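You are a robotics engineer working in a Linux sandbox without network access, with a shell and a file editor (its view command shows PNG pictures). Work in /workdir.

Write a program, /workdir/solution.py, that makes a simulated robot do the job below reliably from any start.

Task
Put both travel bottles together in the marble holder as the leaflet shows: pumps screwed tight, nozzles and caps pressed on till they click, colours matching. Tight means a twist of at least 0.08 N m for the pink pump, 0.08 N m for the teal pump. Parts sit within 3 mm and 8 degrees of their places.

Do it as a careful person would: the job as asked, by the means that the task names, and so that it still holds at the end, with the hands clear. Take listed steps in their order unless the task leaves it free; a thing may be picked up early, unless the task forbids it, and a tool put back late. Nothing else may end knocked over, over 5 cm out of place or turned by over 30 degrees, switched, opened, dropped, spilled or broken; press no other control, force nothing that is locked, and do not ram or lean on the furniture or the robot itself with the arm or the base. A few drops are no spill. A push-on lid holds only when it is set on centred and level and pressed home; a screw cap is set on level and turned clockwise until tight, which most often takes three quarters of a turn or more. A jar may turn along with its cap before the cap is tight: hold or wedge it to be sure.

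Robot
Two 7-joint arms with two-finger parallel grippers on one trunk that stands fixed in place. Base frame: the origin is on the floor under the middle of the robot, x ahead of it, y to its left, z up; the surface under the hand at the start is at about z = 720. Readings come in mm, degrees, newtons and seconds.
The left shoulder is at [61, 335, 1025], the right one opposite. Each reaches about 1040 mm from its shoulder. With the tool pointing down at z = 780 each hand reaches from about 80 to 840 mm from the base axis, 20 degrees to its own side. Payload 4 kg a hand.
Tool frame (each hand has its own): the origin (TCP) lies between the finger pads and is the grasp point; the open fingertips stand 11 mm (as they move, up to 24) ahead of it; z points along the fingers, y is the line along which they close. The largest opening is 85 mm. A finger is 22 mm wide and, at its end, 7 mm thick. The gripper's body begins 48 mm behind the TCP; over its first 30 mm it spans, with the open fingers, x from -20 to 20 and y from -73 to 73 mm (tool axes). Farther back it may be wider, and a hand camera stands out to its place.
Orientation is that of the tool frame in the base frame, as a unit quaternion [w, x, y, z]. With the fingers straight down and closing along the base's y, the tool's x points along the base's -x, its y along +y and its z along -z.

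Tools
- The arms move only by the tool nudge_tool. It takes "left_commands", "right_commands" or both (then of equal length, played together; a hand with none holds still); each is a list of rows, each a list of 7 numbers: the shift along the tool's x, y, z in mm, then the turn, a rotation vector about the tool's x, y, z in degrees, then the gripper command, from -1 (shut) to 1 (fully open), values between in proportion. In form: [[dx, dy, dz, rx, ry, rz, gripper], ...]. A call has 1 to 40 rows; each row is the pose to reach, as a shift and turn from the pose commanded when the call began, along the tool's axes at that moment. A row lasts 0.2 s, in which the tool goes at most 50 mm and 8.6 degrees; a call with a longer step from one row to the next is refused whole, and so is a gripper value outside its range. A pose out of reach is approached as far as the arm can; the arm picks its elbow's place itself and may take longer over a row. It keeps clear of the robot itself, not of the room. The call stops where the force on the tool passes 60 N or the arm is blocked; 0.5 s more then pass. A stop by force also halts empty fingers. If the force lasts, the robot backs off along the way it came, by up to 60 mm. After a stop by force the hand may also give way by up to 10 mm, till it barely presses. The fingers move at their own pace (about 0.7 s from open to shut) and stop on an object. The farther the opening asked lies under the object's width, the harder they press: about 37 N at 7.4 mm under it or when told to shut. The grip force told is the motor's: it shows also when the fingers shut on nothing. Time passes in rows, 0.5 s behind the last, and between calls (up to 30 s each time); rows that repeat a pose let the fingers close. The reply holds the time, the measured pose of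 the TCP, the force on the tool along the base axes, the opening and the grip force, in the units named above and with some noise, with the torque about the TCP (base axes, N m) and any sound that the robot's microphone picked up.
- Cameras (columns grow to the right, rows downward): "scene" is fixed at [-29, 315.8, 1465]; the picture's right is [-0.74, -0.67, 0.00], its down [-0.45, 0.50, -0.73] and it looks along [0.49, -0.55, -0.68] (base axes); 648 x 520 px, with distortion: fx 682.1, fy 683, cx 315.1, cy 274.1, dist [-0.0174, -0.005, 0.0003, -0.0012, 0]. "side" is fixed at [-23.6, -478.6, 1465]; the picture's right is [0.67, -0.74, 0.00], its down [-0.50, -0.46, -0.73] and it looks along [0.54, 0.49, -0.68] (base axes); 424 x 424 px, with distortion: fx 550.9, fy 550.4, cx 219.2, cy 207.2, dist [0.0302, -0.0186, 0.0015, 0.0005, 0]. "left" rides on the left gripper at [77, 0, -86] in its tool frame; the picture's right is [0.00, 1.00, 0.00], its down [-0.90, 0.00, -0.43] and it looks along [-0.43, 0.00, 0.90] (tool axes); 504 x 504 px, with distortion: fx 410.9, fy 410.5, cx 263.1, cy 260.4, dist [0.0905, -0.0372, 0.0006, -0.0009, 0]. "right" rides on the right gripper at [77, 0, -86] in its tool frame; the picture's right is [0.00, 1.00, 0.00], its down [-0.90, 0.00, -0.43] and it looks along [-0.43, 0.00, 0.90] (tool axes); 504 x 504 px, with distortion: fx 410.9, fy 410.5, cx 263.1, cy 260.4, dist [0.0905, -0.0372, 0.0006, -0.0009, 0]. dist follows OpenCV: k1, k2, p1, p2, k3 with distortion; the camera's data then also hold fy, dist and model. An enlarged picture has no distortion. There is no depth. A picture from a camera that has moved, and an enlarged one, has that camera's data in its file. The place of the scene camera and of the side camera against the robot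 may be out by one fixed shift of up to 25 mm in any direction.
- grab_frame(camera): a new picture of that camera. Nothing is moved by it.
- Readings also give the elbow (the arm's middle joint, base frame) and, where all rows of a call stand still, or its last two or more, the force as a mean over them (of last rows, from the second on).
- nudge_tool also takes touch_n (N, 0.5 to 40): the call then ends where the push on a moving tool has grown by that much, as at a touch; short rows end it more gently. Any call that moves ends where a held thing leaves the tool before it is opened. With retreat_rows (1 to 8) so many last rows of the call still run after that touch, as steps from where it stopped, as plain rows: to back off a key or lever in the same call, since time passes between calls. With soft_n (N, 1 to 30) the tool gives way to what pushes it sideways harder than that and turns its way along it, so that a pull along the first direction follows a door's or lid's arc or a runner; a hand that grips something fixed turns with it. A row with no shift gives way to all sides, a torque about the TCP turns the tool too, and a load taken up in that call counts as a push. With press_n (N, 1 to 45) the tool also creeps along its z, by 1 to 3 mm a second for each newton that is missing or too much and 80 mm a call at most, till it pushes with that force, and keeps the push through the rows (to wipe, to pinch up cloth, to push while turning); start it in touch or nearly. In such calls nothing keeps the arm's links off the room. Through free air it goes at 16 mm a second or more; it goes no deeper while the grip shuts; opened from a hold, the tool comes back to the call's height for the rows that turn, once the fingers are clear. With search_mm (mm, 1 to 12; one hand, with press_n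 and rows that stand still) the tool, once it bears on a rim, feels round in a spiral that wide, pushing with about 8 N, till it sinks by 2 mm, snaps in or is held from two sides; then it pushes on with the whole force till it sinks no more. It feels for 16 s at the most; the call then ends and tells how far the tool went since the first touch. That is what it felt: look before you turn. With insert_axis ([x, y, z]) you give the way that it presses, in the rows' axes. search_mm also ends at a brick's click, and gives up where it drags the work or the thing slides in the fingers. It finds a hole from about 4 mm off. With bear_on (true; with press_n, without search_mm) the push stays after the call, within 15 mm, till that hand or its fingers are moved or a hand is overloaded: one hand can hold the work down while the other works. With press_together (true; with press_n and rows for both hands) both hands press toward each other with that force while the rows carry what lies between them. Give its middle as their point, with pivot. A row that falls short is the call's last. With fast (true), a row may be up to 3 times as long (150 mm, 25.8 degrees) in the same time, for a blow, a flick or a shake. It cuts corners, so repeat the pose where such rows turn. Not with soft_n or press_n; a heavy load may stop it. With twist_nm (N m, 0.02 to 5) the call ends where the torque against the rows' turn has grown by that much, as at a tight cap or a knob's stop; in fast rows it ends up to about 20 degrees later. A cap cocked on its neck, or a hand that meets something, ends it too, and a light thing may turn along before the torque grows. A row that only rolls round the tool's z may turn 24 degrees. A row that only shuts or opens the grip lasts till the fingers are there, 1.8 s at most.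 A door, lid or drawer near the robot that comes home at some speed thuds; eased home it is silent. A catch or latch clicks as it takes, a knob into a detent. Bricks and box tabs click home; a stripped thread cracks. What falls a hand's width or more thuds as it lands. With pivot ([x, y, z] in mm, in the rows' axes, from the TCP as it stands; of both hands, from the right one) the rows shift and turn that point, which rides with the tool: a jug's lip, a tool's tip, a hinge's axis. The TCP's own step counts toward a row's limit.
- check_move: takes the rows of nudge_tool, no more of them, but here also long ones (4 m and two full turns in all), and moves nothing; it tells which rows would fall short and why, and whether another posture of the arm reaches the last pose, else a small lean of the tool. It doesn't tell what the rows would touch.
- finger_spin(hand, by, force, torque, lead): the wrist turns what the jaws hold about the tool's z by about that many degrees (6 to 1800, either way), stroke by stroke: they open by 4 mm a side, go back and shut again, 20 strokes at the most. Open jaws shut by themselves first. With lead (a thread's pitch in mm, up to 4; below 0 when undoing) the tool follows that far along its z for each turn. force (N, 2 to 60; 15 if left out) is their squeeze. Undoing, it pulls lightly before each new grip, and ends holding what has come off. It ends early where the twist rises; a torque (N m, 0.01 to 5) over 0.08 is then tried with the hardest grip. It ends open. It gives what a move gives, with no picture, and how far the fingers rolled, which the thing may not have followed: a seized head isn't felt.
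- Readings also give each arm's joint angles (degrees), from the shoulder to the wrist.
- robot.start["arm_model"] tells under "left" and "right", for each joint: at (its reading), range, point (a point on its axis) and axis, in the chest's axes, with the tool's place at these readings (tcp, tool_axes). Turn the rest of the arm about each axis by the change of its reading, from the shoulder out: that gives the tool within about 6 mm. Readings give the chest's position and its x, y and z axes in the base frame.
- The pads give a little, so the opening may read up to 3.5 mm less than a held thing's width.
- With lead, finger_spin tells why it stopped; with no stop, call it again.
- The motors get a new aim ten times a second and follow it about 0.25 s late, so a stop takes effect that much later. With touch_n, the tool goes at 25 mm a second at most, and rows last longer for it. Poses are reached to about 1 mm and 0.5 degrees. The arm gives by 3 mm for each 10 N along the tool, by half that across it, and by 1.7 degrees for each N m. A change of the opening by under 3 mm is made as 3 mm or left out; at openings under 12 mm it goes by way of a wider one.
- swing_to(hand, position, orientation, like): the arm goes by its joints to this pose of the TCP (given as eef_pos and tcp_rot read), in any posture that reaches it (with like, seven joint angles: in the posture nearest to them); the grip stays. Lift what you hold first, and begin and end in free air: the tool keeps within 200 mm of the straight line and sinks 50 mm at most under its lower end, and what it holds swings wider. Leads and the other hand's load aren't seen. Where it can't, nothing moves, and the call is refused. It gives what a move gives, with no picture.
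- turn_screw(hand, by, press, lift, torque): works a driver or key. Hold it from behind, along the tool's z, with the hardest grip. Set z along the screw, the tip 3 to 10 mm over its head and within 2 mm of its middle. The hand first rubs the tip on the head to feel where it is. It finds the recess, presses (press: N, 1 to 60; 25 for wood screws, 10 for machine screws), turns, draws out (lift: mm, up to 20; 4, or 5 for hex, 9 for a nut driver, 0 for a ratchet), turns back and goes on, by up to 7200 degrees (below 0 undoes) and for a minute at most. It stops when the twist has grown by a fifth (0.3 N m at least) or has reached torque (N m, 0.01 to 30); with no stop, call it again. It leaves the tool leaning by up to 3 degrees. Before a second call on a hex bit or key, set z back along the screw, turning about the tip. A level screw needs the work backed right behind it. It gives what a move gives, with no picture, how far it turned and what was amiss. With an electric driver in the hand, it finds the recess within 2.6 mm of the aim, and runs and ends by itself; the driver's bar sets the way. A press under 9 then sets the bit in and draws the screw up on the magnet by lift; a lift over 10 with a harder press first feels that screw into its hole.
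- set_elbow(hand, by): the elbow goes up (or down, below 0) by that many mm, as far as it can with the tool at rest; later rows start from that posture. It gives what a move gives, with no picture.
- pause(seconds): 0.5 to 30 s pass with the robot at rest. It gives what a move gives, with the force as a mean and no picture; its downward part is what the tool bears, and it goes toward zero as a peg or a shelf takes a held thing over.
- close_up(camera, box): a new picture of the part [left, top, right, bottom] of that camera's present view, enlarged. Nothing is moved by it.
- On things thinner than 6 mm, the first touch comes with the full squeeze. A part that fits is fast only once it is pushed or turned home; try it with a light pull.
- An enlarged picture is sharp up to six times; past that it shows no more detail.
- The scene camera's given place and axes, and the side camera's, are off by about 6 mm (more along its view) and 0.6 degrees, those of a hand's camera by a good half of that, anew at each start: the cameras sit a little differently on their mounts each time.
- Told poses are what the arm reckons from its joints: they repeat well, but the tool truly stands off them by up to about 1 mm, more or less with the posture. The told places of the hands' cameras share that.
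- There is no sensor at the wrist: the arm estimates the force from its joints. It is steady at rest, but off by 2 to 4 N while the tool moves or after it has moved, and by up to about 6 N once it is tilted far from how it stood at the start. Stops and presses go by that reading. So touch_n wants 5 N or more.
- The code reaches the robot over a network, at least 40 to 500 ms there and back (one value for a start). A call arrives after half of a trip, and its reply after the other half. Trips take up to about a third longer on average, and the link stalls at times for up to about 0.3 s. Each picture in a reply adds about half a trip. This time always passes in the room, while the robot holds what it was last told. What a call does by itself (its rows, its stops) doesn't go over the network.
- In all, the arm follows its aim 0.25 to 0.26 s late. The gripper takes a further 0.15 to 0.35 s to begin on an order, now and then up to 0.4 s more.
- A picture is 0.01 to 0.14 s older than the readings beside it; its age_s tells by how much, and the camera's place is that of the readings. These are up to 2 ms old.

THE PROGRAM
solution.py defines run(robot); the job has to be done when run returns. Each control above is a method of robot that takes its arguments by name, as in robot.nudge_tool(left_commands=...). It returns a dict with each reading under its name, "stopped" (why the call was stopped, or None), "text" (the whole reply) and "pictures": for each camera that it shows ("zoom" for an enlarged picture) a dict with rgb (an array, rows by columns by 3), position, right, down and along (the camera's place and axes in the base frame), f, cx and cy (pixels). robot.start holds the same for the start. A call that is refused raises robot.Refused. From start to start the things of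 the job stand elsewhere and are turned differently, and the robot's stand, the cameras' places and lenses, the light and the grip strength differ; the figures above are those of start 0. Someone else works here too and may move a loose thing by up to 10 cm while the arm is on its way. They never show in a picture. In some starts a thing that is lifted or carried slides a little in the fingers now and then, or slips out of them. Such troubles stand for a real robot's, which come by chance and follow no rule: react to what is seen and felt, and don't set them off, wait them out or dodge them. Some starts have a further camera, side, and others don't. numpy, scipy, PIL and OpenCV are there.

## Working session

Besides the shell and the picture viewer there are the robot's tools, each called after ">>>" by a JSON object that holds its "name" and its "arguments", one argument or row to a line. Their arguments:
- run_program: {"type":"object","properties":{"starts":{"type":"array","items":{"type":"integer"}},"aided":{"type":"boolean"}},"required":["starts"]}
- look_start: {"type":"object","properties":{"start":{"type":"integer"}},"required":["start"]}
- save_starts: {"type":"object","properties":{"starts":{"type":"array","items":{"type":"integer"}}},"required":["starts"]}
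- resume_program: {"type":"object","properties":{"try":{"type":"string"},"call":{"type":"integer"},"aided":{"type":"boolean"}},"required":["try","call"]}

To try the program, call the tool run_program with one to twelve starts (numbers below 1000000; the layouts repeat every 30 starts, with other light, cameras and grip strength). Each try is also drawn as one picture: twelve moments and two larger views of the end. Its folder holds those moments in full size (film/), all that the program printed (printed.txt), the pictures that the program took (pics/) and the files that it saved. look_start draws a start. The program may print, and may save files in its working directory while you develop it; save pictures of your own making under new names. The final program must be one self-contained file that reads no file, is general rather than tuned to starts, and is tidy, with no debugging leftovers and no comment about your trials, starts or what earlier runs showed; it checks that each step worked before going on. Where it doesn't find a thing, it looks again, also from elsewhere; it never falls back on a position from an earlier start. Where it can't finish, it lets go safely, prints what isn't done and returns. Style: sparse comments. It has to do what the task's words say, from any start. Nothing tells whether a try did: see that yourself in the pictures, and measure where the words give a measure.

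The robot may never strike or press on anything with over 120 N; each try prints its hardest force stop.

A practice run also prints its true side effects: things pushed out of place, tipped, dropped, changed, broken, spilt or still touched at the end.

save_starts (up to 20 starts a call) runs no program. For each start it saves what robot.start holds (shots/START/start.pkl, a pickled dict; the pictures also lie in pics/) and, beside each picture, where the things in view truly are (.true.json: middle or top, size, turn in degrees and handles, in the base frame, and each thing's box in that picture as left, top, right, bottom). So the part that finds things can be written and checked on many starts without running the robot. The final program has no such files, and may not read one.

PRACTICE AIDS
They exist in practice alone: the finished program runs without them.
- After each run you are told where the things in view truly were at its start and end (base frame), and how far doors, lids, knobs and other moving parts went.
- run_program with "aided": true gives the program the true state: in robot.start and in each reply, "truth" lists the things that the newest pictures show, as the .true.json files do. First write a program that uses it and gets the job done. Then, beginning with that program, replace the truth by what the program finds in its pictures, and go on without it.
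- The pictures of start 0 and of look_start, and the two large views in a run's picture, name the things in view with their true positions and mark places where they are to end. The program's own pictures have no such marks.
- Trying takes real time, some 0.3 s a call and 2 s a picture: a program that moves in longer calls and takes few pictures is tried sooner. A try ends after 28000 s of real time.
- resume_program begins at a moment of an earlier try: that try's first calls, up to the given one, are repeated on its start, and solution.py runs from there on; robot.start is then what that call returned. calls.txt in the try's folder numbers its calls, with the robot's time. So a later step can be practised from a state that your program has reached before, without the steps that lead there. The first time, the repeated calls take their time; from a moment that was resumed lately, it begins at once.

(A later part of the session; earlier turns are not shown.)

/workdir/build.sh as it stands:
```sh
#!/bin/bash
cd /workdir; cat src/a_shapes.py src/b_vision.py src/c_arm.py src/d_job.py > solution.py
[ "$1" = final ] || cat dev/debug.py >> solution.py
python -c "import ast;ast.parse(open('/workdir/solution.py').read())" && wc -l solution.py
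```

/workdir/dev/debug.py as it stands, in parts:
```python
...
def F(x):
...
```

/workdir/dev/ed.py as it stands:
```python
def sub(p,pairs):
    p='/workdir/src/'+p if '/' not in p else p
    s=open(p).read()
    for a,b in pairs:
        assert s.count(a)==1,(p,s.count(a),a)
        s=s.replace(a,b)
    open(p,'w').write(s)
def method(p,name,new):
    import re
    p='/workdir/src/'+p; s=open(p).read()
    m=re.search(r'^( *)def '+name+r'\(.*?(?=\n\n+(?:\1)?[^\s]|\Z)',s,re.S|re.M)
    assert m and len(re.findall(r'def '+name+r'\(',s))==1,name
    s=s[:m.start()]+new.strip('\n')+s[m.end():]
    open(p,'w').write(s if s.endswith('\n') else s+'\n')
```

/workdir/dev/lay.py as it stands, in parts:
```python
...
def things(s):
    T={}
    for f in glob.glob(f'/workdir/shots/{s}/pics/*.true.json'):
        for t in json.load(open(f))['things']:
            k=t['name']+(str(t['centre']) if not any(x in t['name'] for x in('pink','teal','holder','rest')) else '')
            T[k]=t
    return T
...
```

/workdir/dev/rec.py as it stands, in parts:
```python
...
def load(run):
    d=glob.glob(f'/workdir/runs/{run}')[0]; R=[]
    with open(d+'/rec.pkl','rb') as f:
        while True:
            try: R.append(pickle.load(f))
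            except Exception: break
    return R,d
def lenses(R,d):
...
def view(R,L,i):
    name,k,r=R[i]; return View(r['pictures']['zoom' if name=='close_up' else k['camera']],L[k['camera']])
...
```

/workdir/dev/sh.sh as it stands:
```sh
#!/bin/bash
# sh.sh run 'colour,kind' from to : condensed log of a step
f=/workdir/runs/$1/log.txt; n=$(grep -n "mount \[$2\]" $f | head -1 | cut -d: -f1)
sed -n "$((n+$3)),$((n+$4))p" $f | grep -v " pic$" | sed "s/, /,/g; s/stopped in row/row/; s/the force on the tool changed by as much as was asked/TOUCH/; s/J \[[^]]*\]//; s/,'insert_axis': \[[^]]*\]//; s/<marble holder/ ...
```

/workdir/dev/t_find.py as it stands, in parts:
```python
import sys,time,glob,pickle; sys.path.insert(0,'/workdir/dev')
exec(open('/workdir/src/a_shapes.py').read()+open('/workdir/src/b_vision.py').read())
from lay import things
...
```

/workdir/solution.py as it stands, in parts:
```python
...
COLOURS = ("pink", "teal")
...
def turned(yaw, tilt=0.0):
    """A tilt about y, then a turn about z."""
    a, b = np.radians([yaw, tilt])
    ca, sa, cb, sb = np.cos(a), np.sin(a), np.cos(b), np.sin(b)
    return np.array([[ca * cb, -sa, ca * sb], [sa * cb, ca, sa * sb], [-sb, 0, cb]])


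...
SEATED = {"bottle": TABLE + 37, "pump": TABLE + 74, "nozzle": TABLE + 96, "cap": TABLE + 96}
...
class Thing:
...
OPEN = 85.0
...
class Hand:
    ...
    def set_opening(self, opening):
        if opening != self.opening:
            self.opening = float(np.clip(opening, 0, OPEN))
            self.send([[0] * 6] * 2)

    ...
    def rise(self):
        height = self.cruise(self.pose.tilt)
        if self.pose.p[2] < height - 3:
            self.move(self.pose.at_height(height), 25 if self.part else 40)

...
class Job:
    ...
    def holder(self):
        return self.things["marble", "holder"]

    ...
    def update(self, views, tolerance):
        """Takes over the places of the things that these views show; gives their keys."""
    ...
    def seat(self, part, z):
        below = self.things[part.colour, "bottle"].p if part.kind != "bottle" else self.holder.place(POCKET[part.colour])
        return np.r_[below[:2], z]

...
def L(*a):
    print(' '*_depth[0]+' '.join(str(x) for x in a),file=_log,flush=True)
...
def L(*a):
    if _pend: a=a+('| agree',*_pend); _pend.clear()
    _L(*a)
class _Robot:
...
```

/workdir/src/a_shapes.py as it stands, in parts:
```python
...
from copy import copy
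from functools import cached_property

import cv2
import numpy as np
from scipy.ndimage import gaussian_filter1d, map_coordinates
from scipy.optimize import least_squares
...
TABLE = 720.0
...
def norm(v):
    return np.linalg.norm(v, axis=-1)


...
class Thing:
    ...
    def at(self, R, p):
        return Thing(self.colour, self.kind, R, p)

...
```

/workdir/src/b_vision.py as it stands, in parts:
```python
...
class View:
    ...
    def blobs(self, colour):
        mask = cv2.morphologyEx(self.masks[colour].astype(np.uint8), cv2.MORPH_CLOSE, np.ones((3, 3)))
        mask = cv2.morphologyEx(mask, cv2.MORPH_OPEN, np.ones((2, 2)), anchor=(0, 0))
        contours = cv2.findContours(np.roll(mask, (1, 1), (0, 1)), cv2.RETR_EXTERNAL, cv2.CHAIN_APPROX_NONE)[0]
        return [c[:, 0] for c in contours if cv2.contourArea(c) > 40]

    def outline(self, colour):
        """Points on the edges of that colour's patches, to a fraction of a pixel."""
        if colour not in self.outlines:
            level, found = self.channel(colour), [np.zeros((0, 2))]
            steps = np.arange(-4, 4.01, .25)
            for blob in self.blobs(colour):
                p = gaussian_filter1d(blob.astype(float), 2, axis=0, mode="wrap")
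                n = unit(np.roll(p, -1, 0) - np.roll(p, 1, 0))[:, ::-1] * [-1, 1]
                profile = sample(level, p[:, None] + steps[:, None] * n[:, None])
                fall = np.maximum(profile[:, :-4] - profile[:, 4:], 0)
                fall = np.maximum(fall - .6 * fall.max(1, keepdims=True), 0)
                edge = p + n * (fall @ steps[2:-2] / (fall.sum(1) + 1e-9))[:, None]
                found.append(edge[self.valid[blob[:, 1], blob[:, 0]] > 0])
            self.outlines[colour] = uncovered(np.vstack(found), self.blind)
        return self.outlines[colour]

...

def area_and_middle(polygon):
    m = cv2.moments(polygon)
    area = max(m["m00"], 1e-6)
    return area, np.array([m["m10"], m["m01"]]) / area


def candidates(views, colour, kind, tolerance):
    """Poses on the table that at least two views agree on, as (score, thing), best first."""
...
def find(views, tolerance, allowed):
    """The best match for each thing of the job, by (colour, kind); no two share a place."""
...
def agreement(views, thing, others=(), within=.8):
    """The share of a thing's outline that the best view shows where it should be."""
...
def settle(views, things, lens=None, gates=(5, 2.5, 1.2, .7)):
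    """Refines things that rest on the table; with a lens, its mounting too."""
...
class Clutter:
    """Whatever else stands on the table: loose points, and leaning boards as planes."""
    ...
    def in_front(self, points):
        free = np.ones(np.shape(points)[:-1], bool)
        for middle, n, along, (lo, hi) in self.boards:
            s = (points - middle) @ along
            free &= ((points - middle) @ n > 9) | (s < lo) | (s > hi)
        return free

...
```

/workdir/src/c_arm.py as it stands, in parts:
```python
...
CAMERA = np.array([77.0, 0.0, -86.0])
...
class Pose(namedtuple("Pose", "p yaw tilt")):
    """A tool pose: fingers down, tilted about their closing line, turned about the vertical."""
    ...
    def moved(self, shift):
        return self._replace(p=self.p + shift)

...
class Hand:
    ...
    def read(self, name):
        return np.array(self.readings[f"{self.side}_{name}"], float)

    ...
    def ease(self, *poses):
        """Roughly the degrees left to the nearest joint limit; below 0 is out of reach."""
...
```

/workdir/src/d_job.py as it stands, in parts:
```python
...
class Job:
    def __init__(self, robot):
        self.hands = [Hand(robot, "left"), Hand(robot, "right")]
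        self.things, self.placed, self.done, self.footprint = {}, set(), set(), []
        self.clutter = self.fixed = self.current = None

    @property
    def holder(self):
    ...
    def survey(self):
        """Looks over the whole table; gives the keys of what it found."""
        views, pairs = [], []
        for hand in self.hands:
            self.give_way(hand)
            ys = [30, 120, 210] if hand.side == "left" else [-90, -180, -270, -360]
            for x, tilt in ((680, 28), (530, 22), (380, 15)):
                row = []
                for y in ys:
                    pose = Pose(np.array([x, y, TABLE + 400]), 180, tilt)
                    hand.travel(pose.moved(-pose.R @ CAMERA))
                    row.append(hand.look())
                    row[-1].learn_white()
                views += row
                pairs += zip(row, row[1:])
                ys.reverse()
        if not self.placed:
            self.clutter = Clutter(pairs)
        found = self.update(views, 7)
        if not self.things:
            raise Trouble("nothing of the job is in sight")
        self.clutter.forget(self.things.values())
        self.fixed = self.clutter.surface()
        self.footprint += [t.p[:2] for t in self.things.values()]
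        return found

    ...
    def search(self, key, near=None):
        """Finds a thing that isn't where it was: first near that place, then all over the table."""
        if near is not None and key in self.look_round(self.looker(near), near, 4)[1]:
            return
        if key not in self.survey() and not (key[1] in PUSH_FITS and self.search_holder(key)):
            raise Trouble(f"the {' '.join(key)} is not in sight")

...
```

>>> {"name": "run_program", "arguments": {
  "starts": [21,23],
  "aided": true
}}

```text
start 21: the program ran to its end; ended at 846 s after 400 calls; force stops 0; side effects: none; picture: runs/028_start21/film.png
truly, at the start (base frame, mm): marble bottle holder middle [515.0, -19.0, 734.0], turned -48.0 degrees; pink travel bottle middle [395.0, 4.0, 755.0], turned 46.0 degrees; teal travel bottle middle [248.0, -105.0, 755.0], turned -65.0 degrees; pink pump middle [234.0, 86.0, 734.0], turned -107.0 degrees; pink nozzle middle [292.0, 80.0, 727.0], turned -48.0 degrees; pink bottle cap middle [321.0, -15.0, 733.0], turned 149.0 degrees; teal pump middle [429.0, 110.0, 734.0], turned 20.0 degrees; teal nozzle middle [503.0, -190.0, 727.0], turned -58.0 degrees; teal bottle cap middle [334.0, -87.0, 733.0], turned -20.0 degrees; pump rest middle [468.0, -140.0, 749.0], turned -90.0 degrees; opal globe middle [529.0, -297.0, 741.0], turned 180.0 degrees; opal globe middle [456.0, -297.0, 741.0], turned 180.0 degrees; opal globe middle [383.0, -297.0, 741.0], turned 180.0 degrees; led module middle [298.0, -350.0, 735.0], turned 180.0 degrees; vanity mirror middle [458.0, -465.0, 738.0], turned -90.0 degrees; leaflet middle [741.0, -13.0, 853.0], turned -89.0 degrees
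truly, at the end (base frame, mm): marble bottle holder middle [519.0, -17.0, 734.0], turned -52.0 degrees; pink travel bottle middle [494.0, 15.0, 762.0], turned 38.0 degrees; teal travel bottle middle [543.0, -50.0, 763.0], turned -52.0 degrees; pink pump middle [494.0, 15.0, 777.0], turned -112.0 degrees; pink nozzle middle [494.0, 15.0, 816.0], turned -50.0 degrees; pink bottle cap middle [494.0, 15.0, 816.0], turned 157.0 degrees; teal pump middle [543.0, -50.0, 777.0], turned 23.0 degrees; teal nozzle middle [543.0, -50.0, 816.0], turned -50.0 degrees; teal bottle cap middle [543.0, -50.0, 816.0], turned -24.0 degrees; led module middle [298.0, -491.0, 735.0], turned 180.0 degrees; led module middle [298.0, -444.0, 735.0], turned 180.0 degrees; led module middle [298.0, -538.0, 735.0], turned 180.0 degrees; led module middle [298.0, -397.0, 735.0], turned 180.0 degrees; led module middle [298.0, -350.0, 735.0], turned 180.0 degrees; vanity mirror middle [458.0, -465.0, 738.0], turned -90.0 degrees; opal globe middle [383.0, -297.0, 741.0], turned 180.0 degrees
Both bottles are put together.

start 23: the program ran to its end; ended at 1268 s after 662 calls; force stops 0; side effects: none; picture: runs/028_start23/film.png
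truly, at the start (base frame, mm): marble bottle holder middle [466.0, 5.0, 734.0], turned -64.0 degrees; pink travel bottle middle [562.0, 185.0, 755.0], turned 60.0 degrees; teal travel bottle middle [365.0, -28.0, 755.0], turned -113.0 degrees; pink pump middle [644.0, 95.0, 733.0], turned 93.0 degrees; pink nozzle middle [339.0, -224.0, 727.0], turned 14.0 degrees; pink bottle cap middle [599.0, 23.0, 733.0], turned -25.0 degrees; teal pump middle [472.0, 136.0, 734.0], turned 88.0 degrees; teal nozzle middle [606.0, -134.0, 727.0], turned -43.0 degrees; teal bottle cap middle [340.0, 180.0, 733.0], turned -60.0 degrees; pump rest middle [518.0, -140.0, 749.0], turned -90.0 degrees; opal globe middle [506.0, -297.0, 741.0], turned 180.0 degrees; opal globe middle [433.0, -297.0, 741.0], turned 180.0 degrees; opal globe middle [579.0, -297.0, 741.0], turned 180.0 degrees; led module middle [348.0, -350.0, 735.0], turned 180.0 degrees; led module middle [348.0, -397.0, 735.0], turned 180.0 degrees; vanity mirror middle [508.0, -465.0, 738.0], turned -90.0 degrees
truly, at the end (base frame, mm): marble bottle holder middle [466.0, 5.0, 734.0], turned -65.0 degrees; pink travel bottle middle [448.0, 40.0, 763.0], turned 25.0 degrees; teal travel bottle middle [483.0, -32.0, 763.0], turned -154.0 degrees; pink pump middle [600.0, 64.0, 733.0], turned -133.0 degrees; pink nozzle middle [339.0, -224.0, 727.0], turned 14.0 degrees; pink bottle cap middle [599.0, 23.0, 733.0], turned -25.0 degrees; teal pump middle [483.0, -32.0, 777.0], turned 35.0 degrees; teal nozzle middle [483.0, -32.0, 816.0], turned -46.0 degrees; teal bottle cap middle [483.0, -32.0, 816.0], turned -60.0 degrees; led module middle [348.0, -491.0, 735.0], turned 180.0 degrees; led module middle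 [348.0, -444.0, 735.0], turned 180.0 degrees; led module middle [348.0, -538.0, 735.0], turned 180.0 degrees; led module middle [348.0, -397.0, 735.0], turned 180.0 degrees; led module middle [348.0, -350.0, 735.0], turned 180.0 degrees; vanity mirror middle [508.0, -465.0, 738.0], turned -90.0 degrees; opal globe middle [433.0, -297.0, 741.0], turned 180.0 degrees
Retrying: the pink pump is not in sight
Retrying: the pink pump is not in sight
Retrying: the pink pump is not in sight
Retrying: the pink pump is not in sight
Retrying: the pink pump is not in sight
Retrying: the pink pump is not in sight
Retrying: the pink pump is not in sight
Not done: pink pump, pink nozzle, pink cap
```

```bash
cd /workdir; python dev/sum.py '028*'; grep -h -A8 "TEST" runs/028_start2[13]/log.txt | grep "TEST\|agree" | cut -c1-120; dev/sh.sh 028_start23 pink,pump 0 60 260 | head -30
```

```text
028_start21  | pbot:Pg.85wi | tbot:Pg.91wi | ppum:Pg.94wis720 s165! t0.29t0.05!t0.35i | tpum:Pg.97wis360 s360 s155! t0.46i | pnoz:Pg1.00w snap22i | tnoz:P?Pg.97w snap33i | pcap:P?Pg.97ww snap22i | tcap:Pg.56ww snap22i end 716s
028_start23  | pbot:Pg.88wi | tbot:Pg.83wi | ppum:PdP?SURVEY[the pink pump is not in sight] | ppum:P?SURVEY[the pink pump is not in sight] | ppum:P?SURVEY[the pink pump is not in sight] | ppum:P?SURVEY[the pink pump is not in sight] | ppum:P?SURVEY[the pink pump is not in sight] | ppum:P?SURVEY[the pink pump is not in sight] | ppum:P?SURVEY[the pink pump is not in sight] | tpum:Pg.92wis720 s148! t0.37i | tnoz:Pg.83w snap33i | tcap:Pg.66ww snap33i end 912s
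  TEST engaged pink pump
   -> False  | agree pbot:.58 pbot:.51
  TEST engaged teal pump
   -> False  | agree tbot:.63 tbot:.57
  TEST engaged pink nozzle
   -> False  | agree pbot:.45 pbot:.33
 TEST snapped pink nozzle
  -> False  | agree pbot:.42 pbot:.36
  TEST engaged teal nozzle
   -> False  | agree tbot:.59 tbot:.41
 TEST snapped teal nozzle
  -> False  | agree tbot:.61 tbot:.50
  TEST engaged pink cap
   -> True  | agree pbot:.49 pbot:.61
 TEST snapped pink cap
  -> False  | agree pbot:.55 pbot:.39
  TEST engaged teal cap
   -> True  | agree tbot:.32 tbot:.51
 TEST snapped teal cap
  -> False  | agree tbot:.43 tbot:.36
  TEST engaged teal pump
   -> False  | agree tbot:.77 tbot:.73
  TEST engaged teal nozzle
   -> False  | agree tbot:.36 tbot:.19
 TEST snapped teal nozzle
  -> False  | agree tbot:.29 tbot:.17
  TEST engaged teal cap
   -> True  | agree tbot:.18 tbot:.52
 TEST snapped teal cap
  -> False  | agree tbot:.43 tbot:.29
mount [pink,pump]
 pick <pink pump [659.8,95.2,733.4] y3 l90.0> G(52,right,P([653.8,94.9,749.8],183,20),41) 
   -> True <pink pump [661.3,96.2,733.4] y3 l90.0> | agree ppum:1.00 pcap:1.00
  . #131  r {'touch_n': 8} 245.1 [656.2,96.0,784.6] F [-0.2,-1.6,-1.4] Mz 0.04 w 41.3  
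   -> True <pink pump [661.3,96.2,733.4] y3 l90.0> | agree ppum:.74
  . #134  r {'touch_n': 8} 249.4 [654.9,96.4,749.2] F [0.6,0.0,-0.4] Mz -0.12 w 41.3  
  -> True Grip([-0.2,0.0,17.4],-110.0)
 put_down right
  . #139  r {'touch_n': 6} 263.9 [542.2,84.6,749.6] F [-2.2,-2.4,0.8] Mz -0.03 w 26.4  
 pick <pink pump [545.1,79.6,733.4] y-60 l90.0> G(115,right,P([550.7,70.0,746.8],-60,45),35) 
   -> True <pink pump [545.0,79.9,733.4] y-60 l90.0> | agree ppum:.89 tpum:.90 pcap:1.00
  . #149  r {'touch_n': 8} 290.7 [550.3,70.2,781.6] F [3.3,1.3,0.3] Mz 0.33 w 34.1  
   search [pink,pump] [545.0,79.9,733.4] | agree ppum:.00
    . #153 swing_to r {'position': [300.0,-480.0,1080.0],'like': [np.float64(-30.910750805223344),0,0,100,0,80,0],'orientation': [0.0,0.9638382984986612,-0.2664877752303199,0.0]} 302.1 [299.9,-480.8,1079.7] F [-0.4,-1.3,-0.3] Mz -0.13 w 34.1  
    update [V,V,V,V] 4
     -> [[teal,pump]] 
    survey
```

```bash
cd /workdir; cat > dev/g3.py <<'EOF'
exec(open('/workdir/dev/rec.py').read().split("if __name__")[0])
for run in ('028_start21','028_start23'):
    R,d=load(run); lines=open(d+'/log.txt').read().split('\n')
    for j,l in enumerate(lines):
        if 'TEST' in l:
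            n=next(int(m[1]) for x in lines[j:] if (m:=re.search(r'#(\d+) pic',x))); c=l.split()[2]
            print(l.strip(),[t['centre'][2] for t in R[n][2].get('truth',[]) if t['name']==c+' travel bottle'],end='; ')
print()
EOF
python dev/g3.py; grep -n -A22 "search \[pink,pump\]" runs/028_start23/log.txt | grep "pic$" | head -4; python dev/rec.py 028_start23 $(grep -A22 "search \[pink,pump\]" runs/028_start23/log.txt | grep "pic$" | head -4 | sed 's/.*#//; s/ pic//')
```

```text
TEST engaged pink pump [774.0]; TEST engaged teal pump [774.0]; TEST engaged pink nozzle [775.0]; TEST snapped pink nozzle [773.0]; TEST engaged teal nozzle [775.0]; TEST snapped teal nozzle [772.0]; TEST engaged pink cap [762.0]; TEST snapped pink cap [772.0]; TEST engaged teal cap [763.0]; TEST snapped teal cap [774.0]; TEST engaged teal pump [774.0]; TEST engaged teal nozzle [774.0]; TEST snapped teal nozzle [773.0]; TEST engaged teal cap [763.0]; TEST snapped teal cap [772.0]; 
220-    . #155 pic
222-    . #157 pic
224-    . #159 pic
227-    . #162 pic
```

View /workdir/dev/a.png

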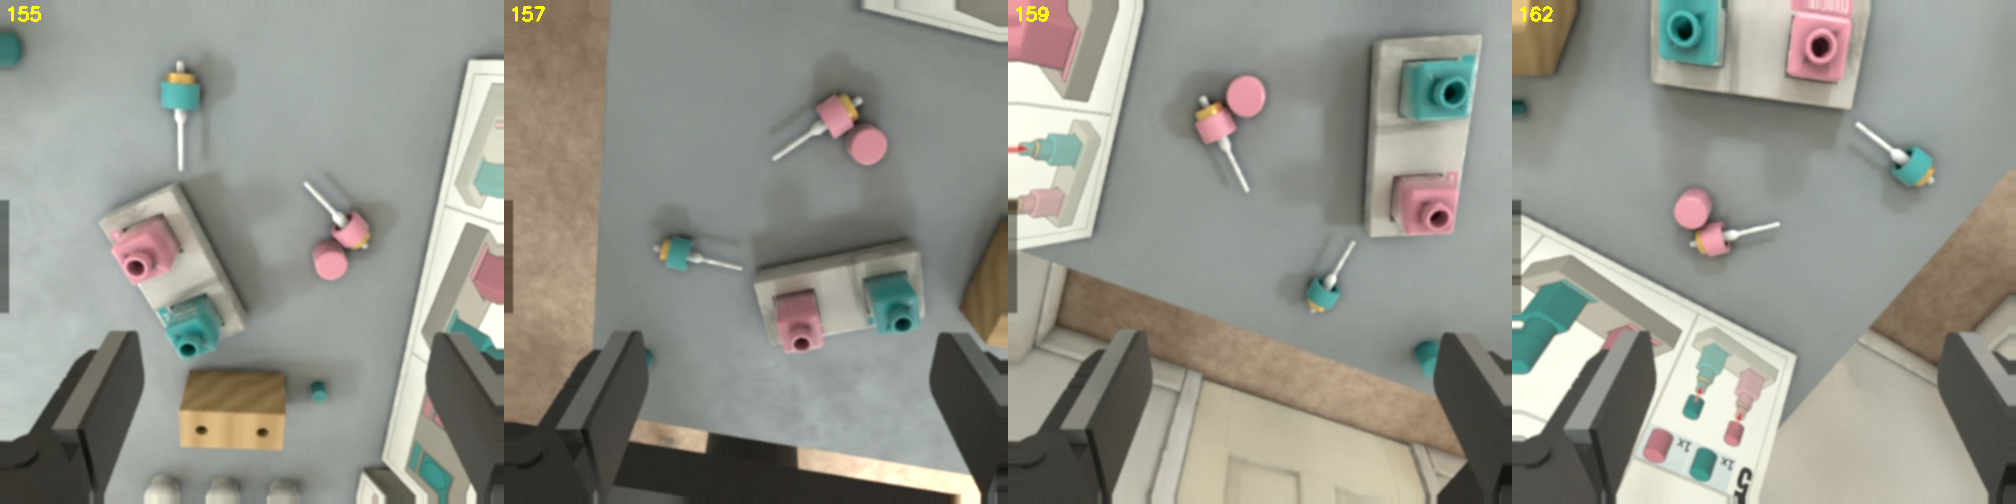

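```bash
cd /workdir; python - <<'EOF'
import sys; sys.path.insert(0,'/workdir/dev')
from ed import *
sub('a_shapes.py',[("from scipy.ndimage import gaussian_filter1d","from scipy.ndimage import distance_transform_edt, gaussian_filter1d")])
sub('b_vision.py',[
("""            for blob in self.blobs(colour):
                if not self.valid[blob[:, 1], blob[:, 0]].all():
""","""            for blob in [piece for blob in self.blobs(colour) for piece in [blob] + split(blob)]:
                if not self.valid[blob[:, 1], blob[:, 0]].all():
"""),
("def area_and_middle(",'''def split(blob):
    """The pieces of a patch that has a waist, as where two things of one colour touch."""
    corner = blob.min(0) - 1
    mask = cv2.fillPoly(np.zeros(np.ptp(blob, axis=0)[::-1] + 3, np.uint8), [blob - corner], 1)
    depth = cv2.distanceTransform(mask, cv2.DIST_L2, 5)
    for level in np.arange(2, depth.max() - 1.5):
        cores = cv2.connectedComponents(np.uint8(depth > level))[1]
        deep = np.unique(cores[depth > level + 1.5])
        if len(deep) > 1:
            nearest = distance_transform_edt(~np.isin(cores, deep), return_indices=True)[1]
            owner = cores[tuple(nearest)] * mask
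            return [np.argwhere(owner == core)[:, ::-1] + corner for core in deep]
    return []


def area_and_middle('''),
])
EOF
cat > dev/g4.py <<'EOF'
exec(open('/workdir/dev/rec.py').read().split("if __name__")[0])
import time
R,d=load('028_start23'); L=lenses(R,d)
V=[view(R,L,i) for i in (155,157,159,162)]
t=time.time(); F=find(V,4,lambda p:True); print(time.time()-t)
for k,t in F.items(): print(k,np.round(t.p,1),round(t.yaw),round(t.lean))
for k in(('pink','pump'),('pink','cap')): print([(round(s,2),np.round(t.p).tolist()) for s,t in candidates(V,*k,4)])
for k in(('pink','pump'),('pink','cap')):
    t=F[k]
    for v in V:
        u=t.at(t.R,t.p); settle([v],[u],gates=(8,4,2,1,.7)); print(k,np.round(u.p,1),round(u.yaw),round(agreement([v],u),2))
print([t for t in R[162][2]['truth'] if t['name'] in('pink pump','pink bottle cap')])
EOF
python dev/g4.py; cat dev/t_find.py | head -30
```

```text
0.23158740997314453
('teal', 'pump') [471.9 151.9 733.4] 90 90
('pink', 'cap') [597.8  22.7 733.2] 0 0
('pink', 'pump') [611.2  51.7 733.5] -40 90
('pink', 'bottle') [439.1  35.6 749. ] 30 0
('teal', 'bottle') [474.2 -38.2 749. ] 15 0
[(np.float64(0.31), [611.0, 52.0, 733.0])]
[(np.float64(0.31), [598.0, 23.0, 733.0]), (np.float64(0.02), [611.0, 51.0, 733.0])]
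('pink', 'pump') [611.4  52.2 733.5] -43 0.77
('pink', 'pump') [611.8  51.8 733.5] -43 0.93
('pink', 'pump') [611.5  51.9 733.5] -43 0.95
('pink', 'pump') [611.3  51.8 733.5] -43 0.72
('pink', 'cap') [597.5  22.6 733.2] -2 0.88
('pink', 'cap') [597.8  22.7 733.2] 3 0.71
('pink', 'cap') [597.8  23.1 733.2] -2 0.96
('pink', 'cap') [597.6  22.8 733.2] 3 0.95
[{'name': 'pink pump', 'centre': [600.0, 64.0, 733.0], 'size': [27.0, 27.0, 79.0], 'yaw': -133.0, 'tilt': 90, 'foot_top_z': [718.0, 749.0]}, {'name': 'pink bottle cap', 'centre': [599.0, 23.0, 733.0], 'size': [27.0, 27.0, 27.0], 'yaw': -25.0, 'tilt': 0, 'foot_top_z': [720.0, 747.0]}]
import sys,time,glob,pickle; sys.path.insert(0,'/workdir/dev')
exec(open('/workdir/src/a_shapes.py').read()+open('/workdir/src/b_vision.py').read())
from lay import things
out=[]
for s in sys.argv[1:]:
    L={'left':Lens(),'right':Lens()}
    P=[pickle.load(open(f,'rb')) for f in sorted(glob.glob(f'/workdir/runs/014_start{s}/*.pkl'))]
    if s in('20','29'): P=P[:9]
    t=time.time(); V=[View(p,L[p['hand']]) for p in P]; t1=time.time()
    C=Clutter([(V[i+j],V[i+j+1]) for i in range(0,len(V),3) for j in(0,1)]); t2=time.time()
    F=find(V,7,C.in_front); t3=time.time()
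    T=things(int(s)); msg=[]
    for n,tr in T.items():
        key=(n.split()[0],n.split()[-1]) if n!='pump rest' else ('wood','rest')
        if key[1] not in KINDS: continue
        if key not in F: msg.append(f'MISSING {n}'); continue
        th=F[key]; p=th.p-(17*th.R[:,2] if key[1]=='pump' else 0)
        e=norm(p[:2]-tr['centre'][:2]); msg.append(f"{key[0][0]}{key[1][:3]} {e:.0f}"+('L' if th.lying and key[1]!='pump' else ''))
    print(s,f'{t1-t:.1f} {t2-t1:.1f} {t3-t2:.1f}',len(C.boards),*msg)
    C.forget(F.values())
    im=np.zeros((500,500,3),np.uint8)
    for pts,col in[(C.surface(),None)]+[(t.place(t.shape.skin),{'pink':(180,105,255),'teal':(150,150,0)}.get(t.colour,(200,200,200))) for t in F.values()]:
        for q in pts[np.argsort(pts[:,2])]:
            c=col or tuple(int(a) for a in cv2.applyColorMap(np.uint8([[min(255,30+(q[2]-720)*2)]]),cv2.COLORMAP_TURBO)[0,0])
            cv2.circle(im,(int(225-q[1]/2),int(550-q[0]/2)),1,c,-1)
    out.append(im)
while len(out)%4: out.append(out[0]*0)
cv2.imwrite('/workdir/dev/a.png',np.vstack([np.hstack(out[i:i+4]) for i in range(0,len(out),4)]))
```

```bash
cd /workdir; cat > dev/g5.py <<'EOF'
exec(open('/workdir/dev/rec.py').read().split("if __name__")[0])
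from multiprocessing import Pool
_split=split
def one(run):
    global split
    R,d=load(run); L=lenses(R,d); pics=[]; out=[]; C=None; cnt=0; stacks=[]
    for l in open(d+'/log.txt'):
        s=l.strip(); m=re.match(r'\. #(\d+) pic',s)
        if m: pics.append(int(m[1]))
        m=re.match(r'confirm \w+ <\w+ bottle (\[.*?\])',s)
        if m: stacks.append(np.array(eval(m[1]))[:2])
        m=re.match(r'update \[([V,]+)\] (\d+)',s)
        if m:
            ids=pics[-m[1].count('V'):]; res=[]; cnt+=1
            for split in (lambda b:[],_split):
                V=[view(R,L,i) for i in ids]
                if C is None: C=Clutter([(V[a+j],V[a+j+1]) for a,n in((0,3),(3,3),(6,3),(9,4),(13,4),(17,4)) for j in range(n-1)])
                res.append(find(V,int(m[2]),lambda p:C.in_front(p) and all(norm(p[:2]-s)>21 for s in stacks)))
            for k in set(res[0])|set(res[1]):
                a,b=[r.get(k) for r in res]
                if a is None or b is None or norm(a.p-b.p)>2: out.append(f"#{ids[-1]} {k[0]} {k[1]} {a and np.round(a.p).tolist()} -> {b and np.round(b.p).tolist()}")
    return run,cnt,out
if __name__=='__main__':
    runs=[x.split('/')[-1] for pat in sys.argv[1:] for x in sorted(glob.glob('/workdir/runs/'+pat))]
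    for r in Pool(4).map(one,runs): print(r[0],r[1],r[2][:5])
EOF
OMP_NUM_THREADS=1 python dev/g5.py '026*' '027*' '025_start5' | cut -c1-330
```

```text
026_start1 3 []
026_start2 5 []
026_start22 4 []
026_start9 3 []
027_start12 4 []
027_start13 3 []
027_start14 5 []
027_start16 4 []
027_start17 4 []
027_start18 7 []
027_start21 14 []
027_start23 4 []
027_start25 3 []
027_start26 5 []
027_start27 4 []
027_start28 3 []
025_start5 4 []
```

```bash
cd /workdir; python - <<'EOF'
import pickle
st=pickle.load(open('/workdir/shots/23/start.pkl','rb'))
open('/workdir/dev/scen4.py','w').write('''
_MODEL=%r
def run(robot):
    st=dict(robot.start); st.update(robot.pause(seconds=.5)); st['arm_model']=_MODEL
    st['pictures']={s:robot.grab_frame(camera=s)['pictures'][s] for s in('left','right')}
    r=_Robot(robot); r.start=st; job=Job(r); b=job.begin
    def begin():
        for h in job.hands: h.opening=float(h.read('grip_width')); h.rise(); h.set_opening(OPEN)
        b()
        for c in COLOURS:
            t=job.things[c,'bottle']=Thing(c,'bottle',turned(job.holder.yaw),np.zeros(3)); t.p=job.seat(t,SEATED['bottle']); job.placed.add((c,'bottle'))
    job.begin=begin; job.run(); L('end')
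'''%(st['arm_model'],))
EOF
./build.sh; cat dev/scen4.py >> solution.py; python -c "import ast;ast.parse(open('/workdir/solution.py').read())"; sed -n 148,153p runs/028_start23/calls.txt | cut -c1-150
```

```text
1731 solution.py
148 284.8 s nudge_tool
149 290.7 s nudge_tool
150 290.9 s close_up
151 292.7 s nudge_tool
152 299.9 s nudge_tool
153 302.1 s swing_to
```

>>> {"name": "resume_program", "arguments": {
  "try": "028_start23",
  "call": 150,
  "aided": true
}}

```text
start 23: the program ran to its end; ended at 503 s after 146 calls; force stops 0; side effects: none; picture: runs/029_start23/film.png
truly, at the start (base frame, mm): marble bottle holder middle [466.0, 5.0, 734.0], turned -64.0 degrees; pink travel bottle middle [562.0, 185.0, 755.0], turned 60.0 degrees; teal travel bottle middle [365.0, -28.0, 755.0], turned -113.0 degrees; pink pump middle [644.0, 95.0, 733.0], turned 93.0 degrees; pink nozzle middle [339.0, -224.0, 727.0], turned 14.0 degrees; pink bottle cap middle [599.0, 23.0, 733.0], turned -25.0 degrees; teal pump middle [472.0, 136.0, 734.0], turned 88.0 degrees; teal nozzle middle [606.0, -134.0, 727.0], turned -43.0 degrees; teal bottle cap middle [340.0, 180.0, 733.0], turned -60.0 degrees; pump rest middle [518.0, -140.0, 749.0], turned -90.0 degrees; opal globe middle [506.0, -297.0, 741.0], turned 180.0 degrees; opal globe middle [433.0, -297.0, 741.0], turned 180.0 degrees; opal globe middle [579.0, -297.0, 741.0], turned 180.0 degrees; led module middle [348.0, -350.0, 735.0], turned 180.0 degrees; led module middle [348.0, -397.0, 735.0], turned 180.0 degrees; vanity mirror middle [508.0, -465.0, 738.0], turned -90.0 degrees
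truly, at the end (base frame, mm): marble bottle holder middle [466.0, 5.0, 734.0], turned -64.0 degrees; pink travel bottle middle [448.0, 40.0, 763.0], turned 26.0 degrees; teal travel bottle middle [483.0, -31.0, 763.0], turned -154.0 degrees; pink pump middle [600.0, 64.0, 733.0], turned -133.0 degrees; pink nozzle middle [339.0, -224.0, 727.0], turned 14.0 degrees; pink bottle cap middle [599.0, 23.0, 733.0], turned -25.0 degrees; teal pump middle [472.0, 136.0, 734.0], turned 88.0 degrees; teal nozzle middle [606.0, -134.0, 727.0], turned -43.0 degrees; teal bottle cap middle [340.0, 180.0, 733.0], turned -60.0 degrees; led module middle [348.0, -491.0, 735.0], turned 180.0 degrees; led module middle [348.0, -444.0, 735.0], turned 180.0 degrees; led module middle [348.0, -538.0, 735.0], turned 180.0 degrees; led module middle [348.0, -397.0, 735.0], turned 180.0 degrees; led module middle [348.0, -350.0, 735.0], turned 180.0 degrees; vanity mirror middle [508.0, -465.0, 738.0], turned -90.0 degrees; opal globe middle [433.0, -297.0, 741.0], turned 180.0 degrees
Retrying: the holder is not in sight
Retrying: the holder is not in sight
Retrying: the holder is not in sight
Not done: pink bottle, teal bottle, pink pump, teal pump, pink nozzle, teal nozzle, pink cap, teal cap
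```

```bash
cd /workdir; cat > dev/g6.py <<'EOF'
exec(open('/workdir/dev/rec.py').read().split("if __name__")[0])
class Rb:
    def __init__(s,st): s.start=st
st=pickle.load(open('/workdir/shots/23/start.pkl','rb'))
for sh in ([0,0,0],[-60,40,-40],[-60,-40,-40],[30,-40,-40],[-30,-40,-60]):
    out=[]
    for side,ys in (('left',[30,120,210]),('right',[-90,-180,-270,-360])):
        h=Hand(Rb(st),side)
        for x,tilt in ((680, 28), (530, 22), (380, 15)):
            ps=[Pose(np.array([x,y,TABLE+400])+sh,180,tilt) for y in ys]; ps=[p.moved(-p.R@CAMERA) for p in ps]
            out.append([round(h.ease(p)) for p in ps])
        if side=='left': print(np.round(ps[0].p),end=' ')
    print(sh,out)
ps=Pose(np.array([680,30,TABLE+400]),180,28); print(ps.moved(-ps.R@CAMERA).p, ps.R[:,2], ps.R@turned(0,-25.5)[:,2])
EOF
python dev/g6.py; sed -n '/^class Clutter/,$p' src/b_vision.py
```

```text
[ 328.   30. 1017.] [0, 0, 0] [[30, 27, 22], [30, 29, 25], [30, 30, 30], [29, 23, 20, 19], [30, 26, 23, 23], [30, 30, 28, 26]]
[268.  70. 977.] [-60, 40, -40] [[21, 15, 10], [25, 20, 15], [30, 21, 8], [23, 16, 11, 8], [27, 21, 16, 14], [30, 24, 11, 4]]
[268. -10. 977.] [-60, -40, -40] [[28, 21, 14], [30, 24, 19], [30, 30, 19], [17, 11, 9, 9], [21, 16, 14, 14], [26, 12, 5, 7]]
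[358. -10. 977.] [30, -40, -40] [[30, 26, 20], [30, 26, 20], [30, 30, 28], [22, 17, 15, 16], [22, 18, 16, 16], [29, 27, 21, 23]]
[298. -10. 957.] [-30, -40, -60] [[27, 19, 13], [28, 21, 15], [30, 29, 19], [15, 10, 7, 8], [18, 13, 10, 10], [26, 11, 4, 6]]
[ 652.38758975   30.         1007.91719668] [ 4.69471563e-01 -5.74936847e-17 -8.82947593e-01] [ 4.36193874e-02 -5.34183431e-18 -9.99048222e-01]
class Clutter:
    """Whatever else stands on the table: loose points, and leaning boards as planes."""

    def __init__(self, pairs):
        clouds = [c for c in (stereo(a, b) for a, b in pairs) if len(c)]
        points = np.vstack(clouds + [np.zeros((0, 3))])
        support = sum((cKDTree(c / [1, 1, 1.5]).query(points / [1, 1, 1.5])[0] < 6 for c in clouds), 0)
        self.boards = []
        tall = points[points[:, 2] > TABLE + 80]
        random = np.random.default_rng(0)
        while len(tall) > 300 and len(self.boards) < 3:
            a, b, c = tall[random.integers(len(tall), size=(3, 400))]
            normals = unit(np.cross(b - a, c - a))
            normals *= np.sign(normals[:, 2:])
            near = abs(tall @ normals.T - (a * normals).sum(1)) < 3
            on = near[:, (near.sum(0) * (abs(normals[:, 2] - .6) < .25)).argmax()]
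            if on.sum() < 200:
                break
            middle = tall[on].mean(0)
            n = np.linalg.svd(tall[on] - middle, full_matrices=False)[2][2]
            n *= np.sign(n[2])
            along = unit(np.cross(UP, n))
            ends = np.percentile((tall[on] - middle) @ along, [1, 99]) + [-50, 50]
            if abs(n[2] - .6) < .25:
                self.boards.append((middle, n, along, ends))
            tall = tall[abs((tall - middle) @ n) > 7]
        self.points = points[(support > 1) & (points[:, 2] < TABLE + 80) & self.in_front(points)]

    def in_front(self, points):
        free = np.ones(np.shape(points)[:-1], bool)
        for middle, n, along, (lo, hi) in self.boards:
            s = (points - middle) @ along
            free &= ((points - middle) @ n > 9) | (s < lo) | (s > hi)
        return free

    def forget(self, things):
        """Drops the points that belong to things whose places are tracked."""
        known = cKDTree(np.vstack([t.place(t.shape.skin)[:, :2] for t in things]))
        self.points = self.points[known.query(self.points[:, :2])[0] > 12]

    def surface(self):
        dense = self.points[cKDTree(self.points).query_ball_point(self.points, 12, return_length=True) > 14]
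        parts = [dense - [0, 0, drop] for drop in range(0, 80, 6)]
        for middle, n, along, (lo, hi) in self.boards:
            rise = np.cross(n, along) / np.cross(n, along)[2]
            s, z = np.meshgrid(np.arange(lo, hi, 10), np.arange(TABLE, TABLE + 275, 8) - middle[2])
            parts.append(middle + s.reshape(-1, 1) * along + z.reshape(-1, 1) * rise)
        points = np.vstack(parts)
        return np.unique(np.round(points[points[:, 2] >= TABLE] / 3), axis=0) * 3
```

```bash
cd /workdir; python - <<'EOF'
import sys; sys.path.insert(0,'/workdir/dev')
from ed import *
sub('a_shapes.py',[("from functools import cached_property\n","from functools import cached_property\nfrom itertools import cycle\n")])
sub('d_job.py',[
("        self.clutter = self.fixed = self.current = None\n","        self.clutter = self.fixed = self.current = None\n        self.survey_shifts = cycle([(0, 0, 0), (-60, -40, -20), (-25, 45, 0)])\n"),
('''        """Looks over the whole table; gives the keys of what it found."""
        views, pairs = [], []
''','''        """Looks over the whole table, each time from other places; gives the keys of what it found."""
        views, pairs, shift = [], [], next(self.survey_shifts)
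'''),
("Pose(np.array([x, y, TABLE + 400]), 180, tilt)","Pose(np.add([x, y, TABLE + 400], shift), 180, tilt)"),
])
sub('/workdir/dev/scen4.py',[("        b()\n","        next(job.survey_shifts); job.things['marble','holder']=Thing('marble','holder',turned(-64),[466,5,747.2]); b(); job.footprint.append(job.holder.p[:2])\n")])
EOF
./build.sh; cat dev/scen4.py >> solution.py; python -c "import ast;ast.parse(open('/workdir/solution.py').read())"; grep -c survey_shifts solution.py
```

```text
1733 solution.py
3
```

>>> {"name": "resume_program", "arguments": {
  "try": "028_start23",
  "call": 150,
  "aided": true
}}

```text
start 23: the program ran to its end; ended at 1040 s after 318 calls; force stops 0; side effects: none; picture: runs/030_start23/film.png
truly, at the start (base frame, mm): marble bottle holder middle [466.0, 5.0, 734.0], turned -64.0 degrees; pink travel bottle middle [562.0, 185.0, 755.0], turned 60.0 degrees; teal travel bottle middle [365.0, -28.0, 755.0], turned -113.0 degrees; pink pump middle [644.0, 95.0, 733.0], turned 93.0 degrees; pink nozzle middle [339.0, -224.0, 727.0], turned 14.0 degrees; pink bottle cap middle [599.0, 23.0, 733.0], turned -25.0 degrees; teal pump middle [472.0, 136.0, 734.0], turned 88.0 degrees; teal nozzle middle [606.0, -134.0, 727.0], turned -43.0 degrees; teal bottle cap middle [340.0, 180.0, 733.0], turned -60.0 degrees; pump rest middle [518.0, -140.0, 749.0], turned -90.0 degrees; opal globe middle [506.0, -297.0, 741.0], turned 180.0 degrees; opal globe middle [433.0, -297.0, 741.0], turned 180.0 degrees; opal globe middle [579.0, -297.0, 741.0], turned 180.0 degrees; led module middle [348.0, -350.0, 735.0], turned 180.0 degrees; led module middle [348.0, -397.0, 735.0], turned 180.0 degrees; vanity mirror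 middle [508.0, -465.0, 738.0], turned -90.0 degrees
truly, at the end (base frame, mm): marble bottle holder middle [466.0, 5.0, 734.0], turned -64.0 degrees; pink travel bottle middle [449.0, 41.0, 763.0], turned 25.0 degrees; teal travel bottle middle [483.0, -31.0, 762.0], turned -154.0 degrees; pink pump middle [449.0, 41.0, 777.0], turned 57.0 degrees; pink nozzle middle [449.0, 41.0, 816.0], turned 11.0 degrees; pink bottle cap middle [449.0, 41.0, 816.0], turned -30.0 degrees; teal pump middle [483.0, -31.0, 777.0], turned 15.0 degrees; teal nozzle middle [483.0, -31.0, 816.0], turned -36.0 degrees; teal bottle cap middle [483.0, -31.0, 816.0], turned -64.0 degrees; led module middle [348.0, -491.0, 735.0], turned 180.0 degrees; led module middle [348.0, -444.0, 735.0], turned 180.0 degrees; led module middle [348.0, -538.0, 735.0], turned 180.0 degrees; led module middle [348.0, -397.0, 735.0], turned 180.0 degrees; led module middle [348.0, -350.0, 735.0], turned 180.0 degrees; vanity mirror middle [508.0, -465.0, 738.0], turned -90.0 degrees; opal globe middle [433.0, -297.0, 741.0], turned 180.0 degrees
Both bottles are put together.
```

```bash
cd /workdir; python dev/sum.py '030*'; ./build.sh; grep -c "_MODEL\|BIAS\|TEST" solution.py; df -h /workdir | tail -1; du -sh runs
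```

```text
030_start23  | pbot:i | tbot:i | ppum:PdPg.87wis720 s155! t0.12t0.66i | tpum:Pg.95wis720 s147! t0.41i | pnoz:Pg1.00wiA snap33i | tnoz:Pg.52w snap33i | pcap:Pg.56w snap33i | tcap:Pg.65w snap33i end
1733 solution.py
0
/dev/vda        252G  6.1G   76G   8% /
4.6G	runs
```

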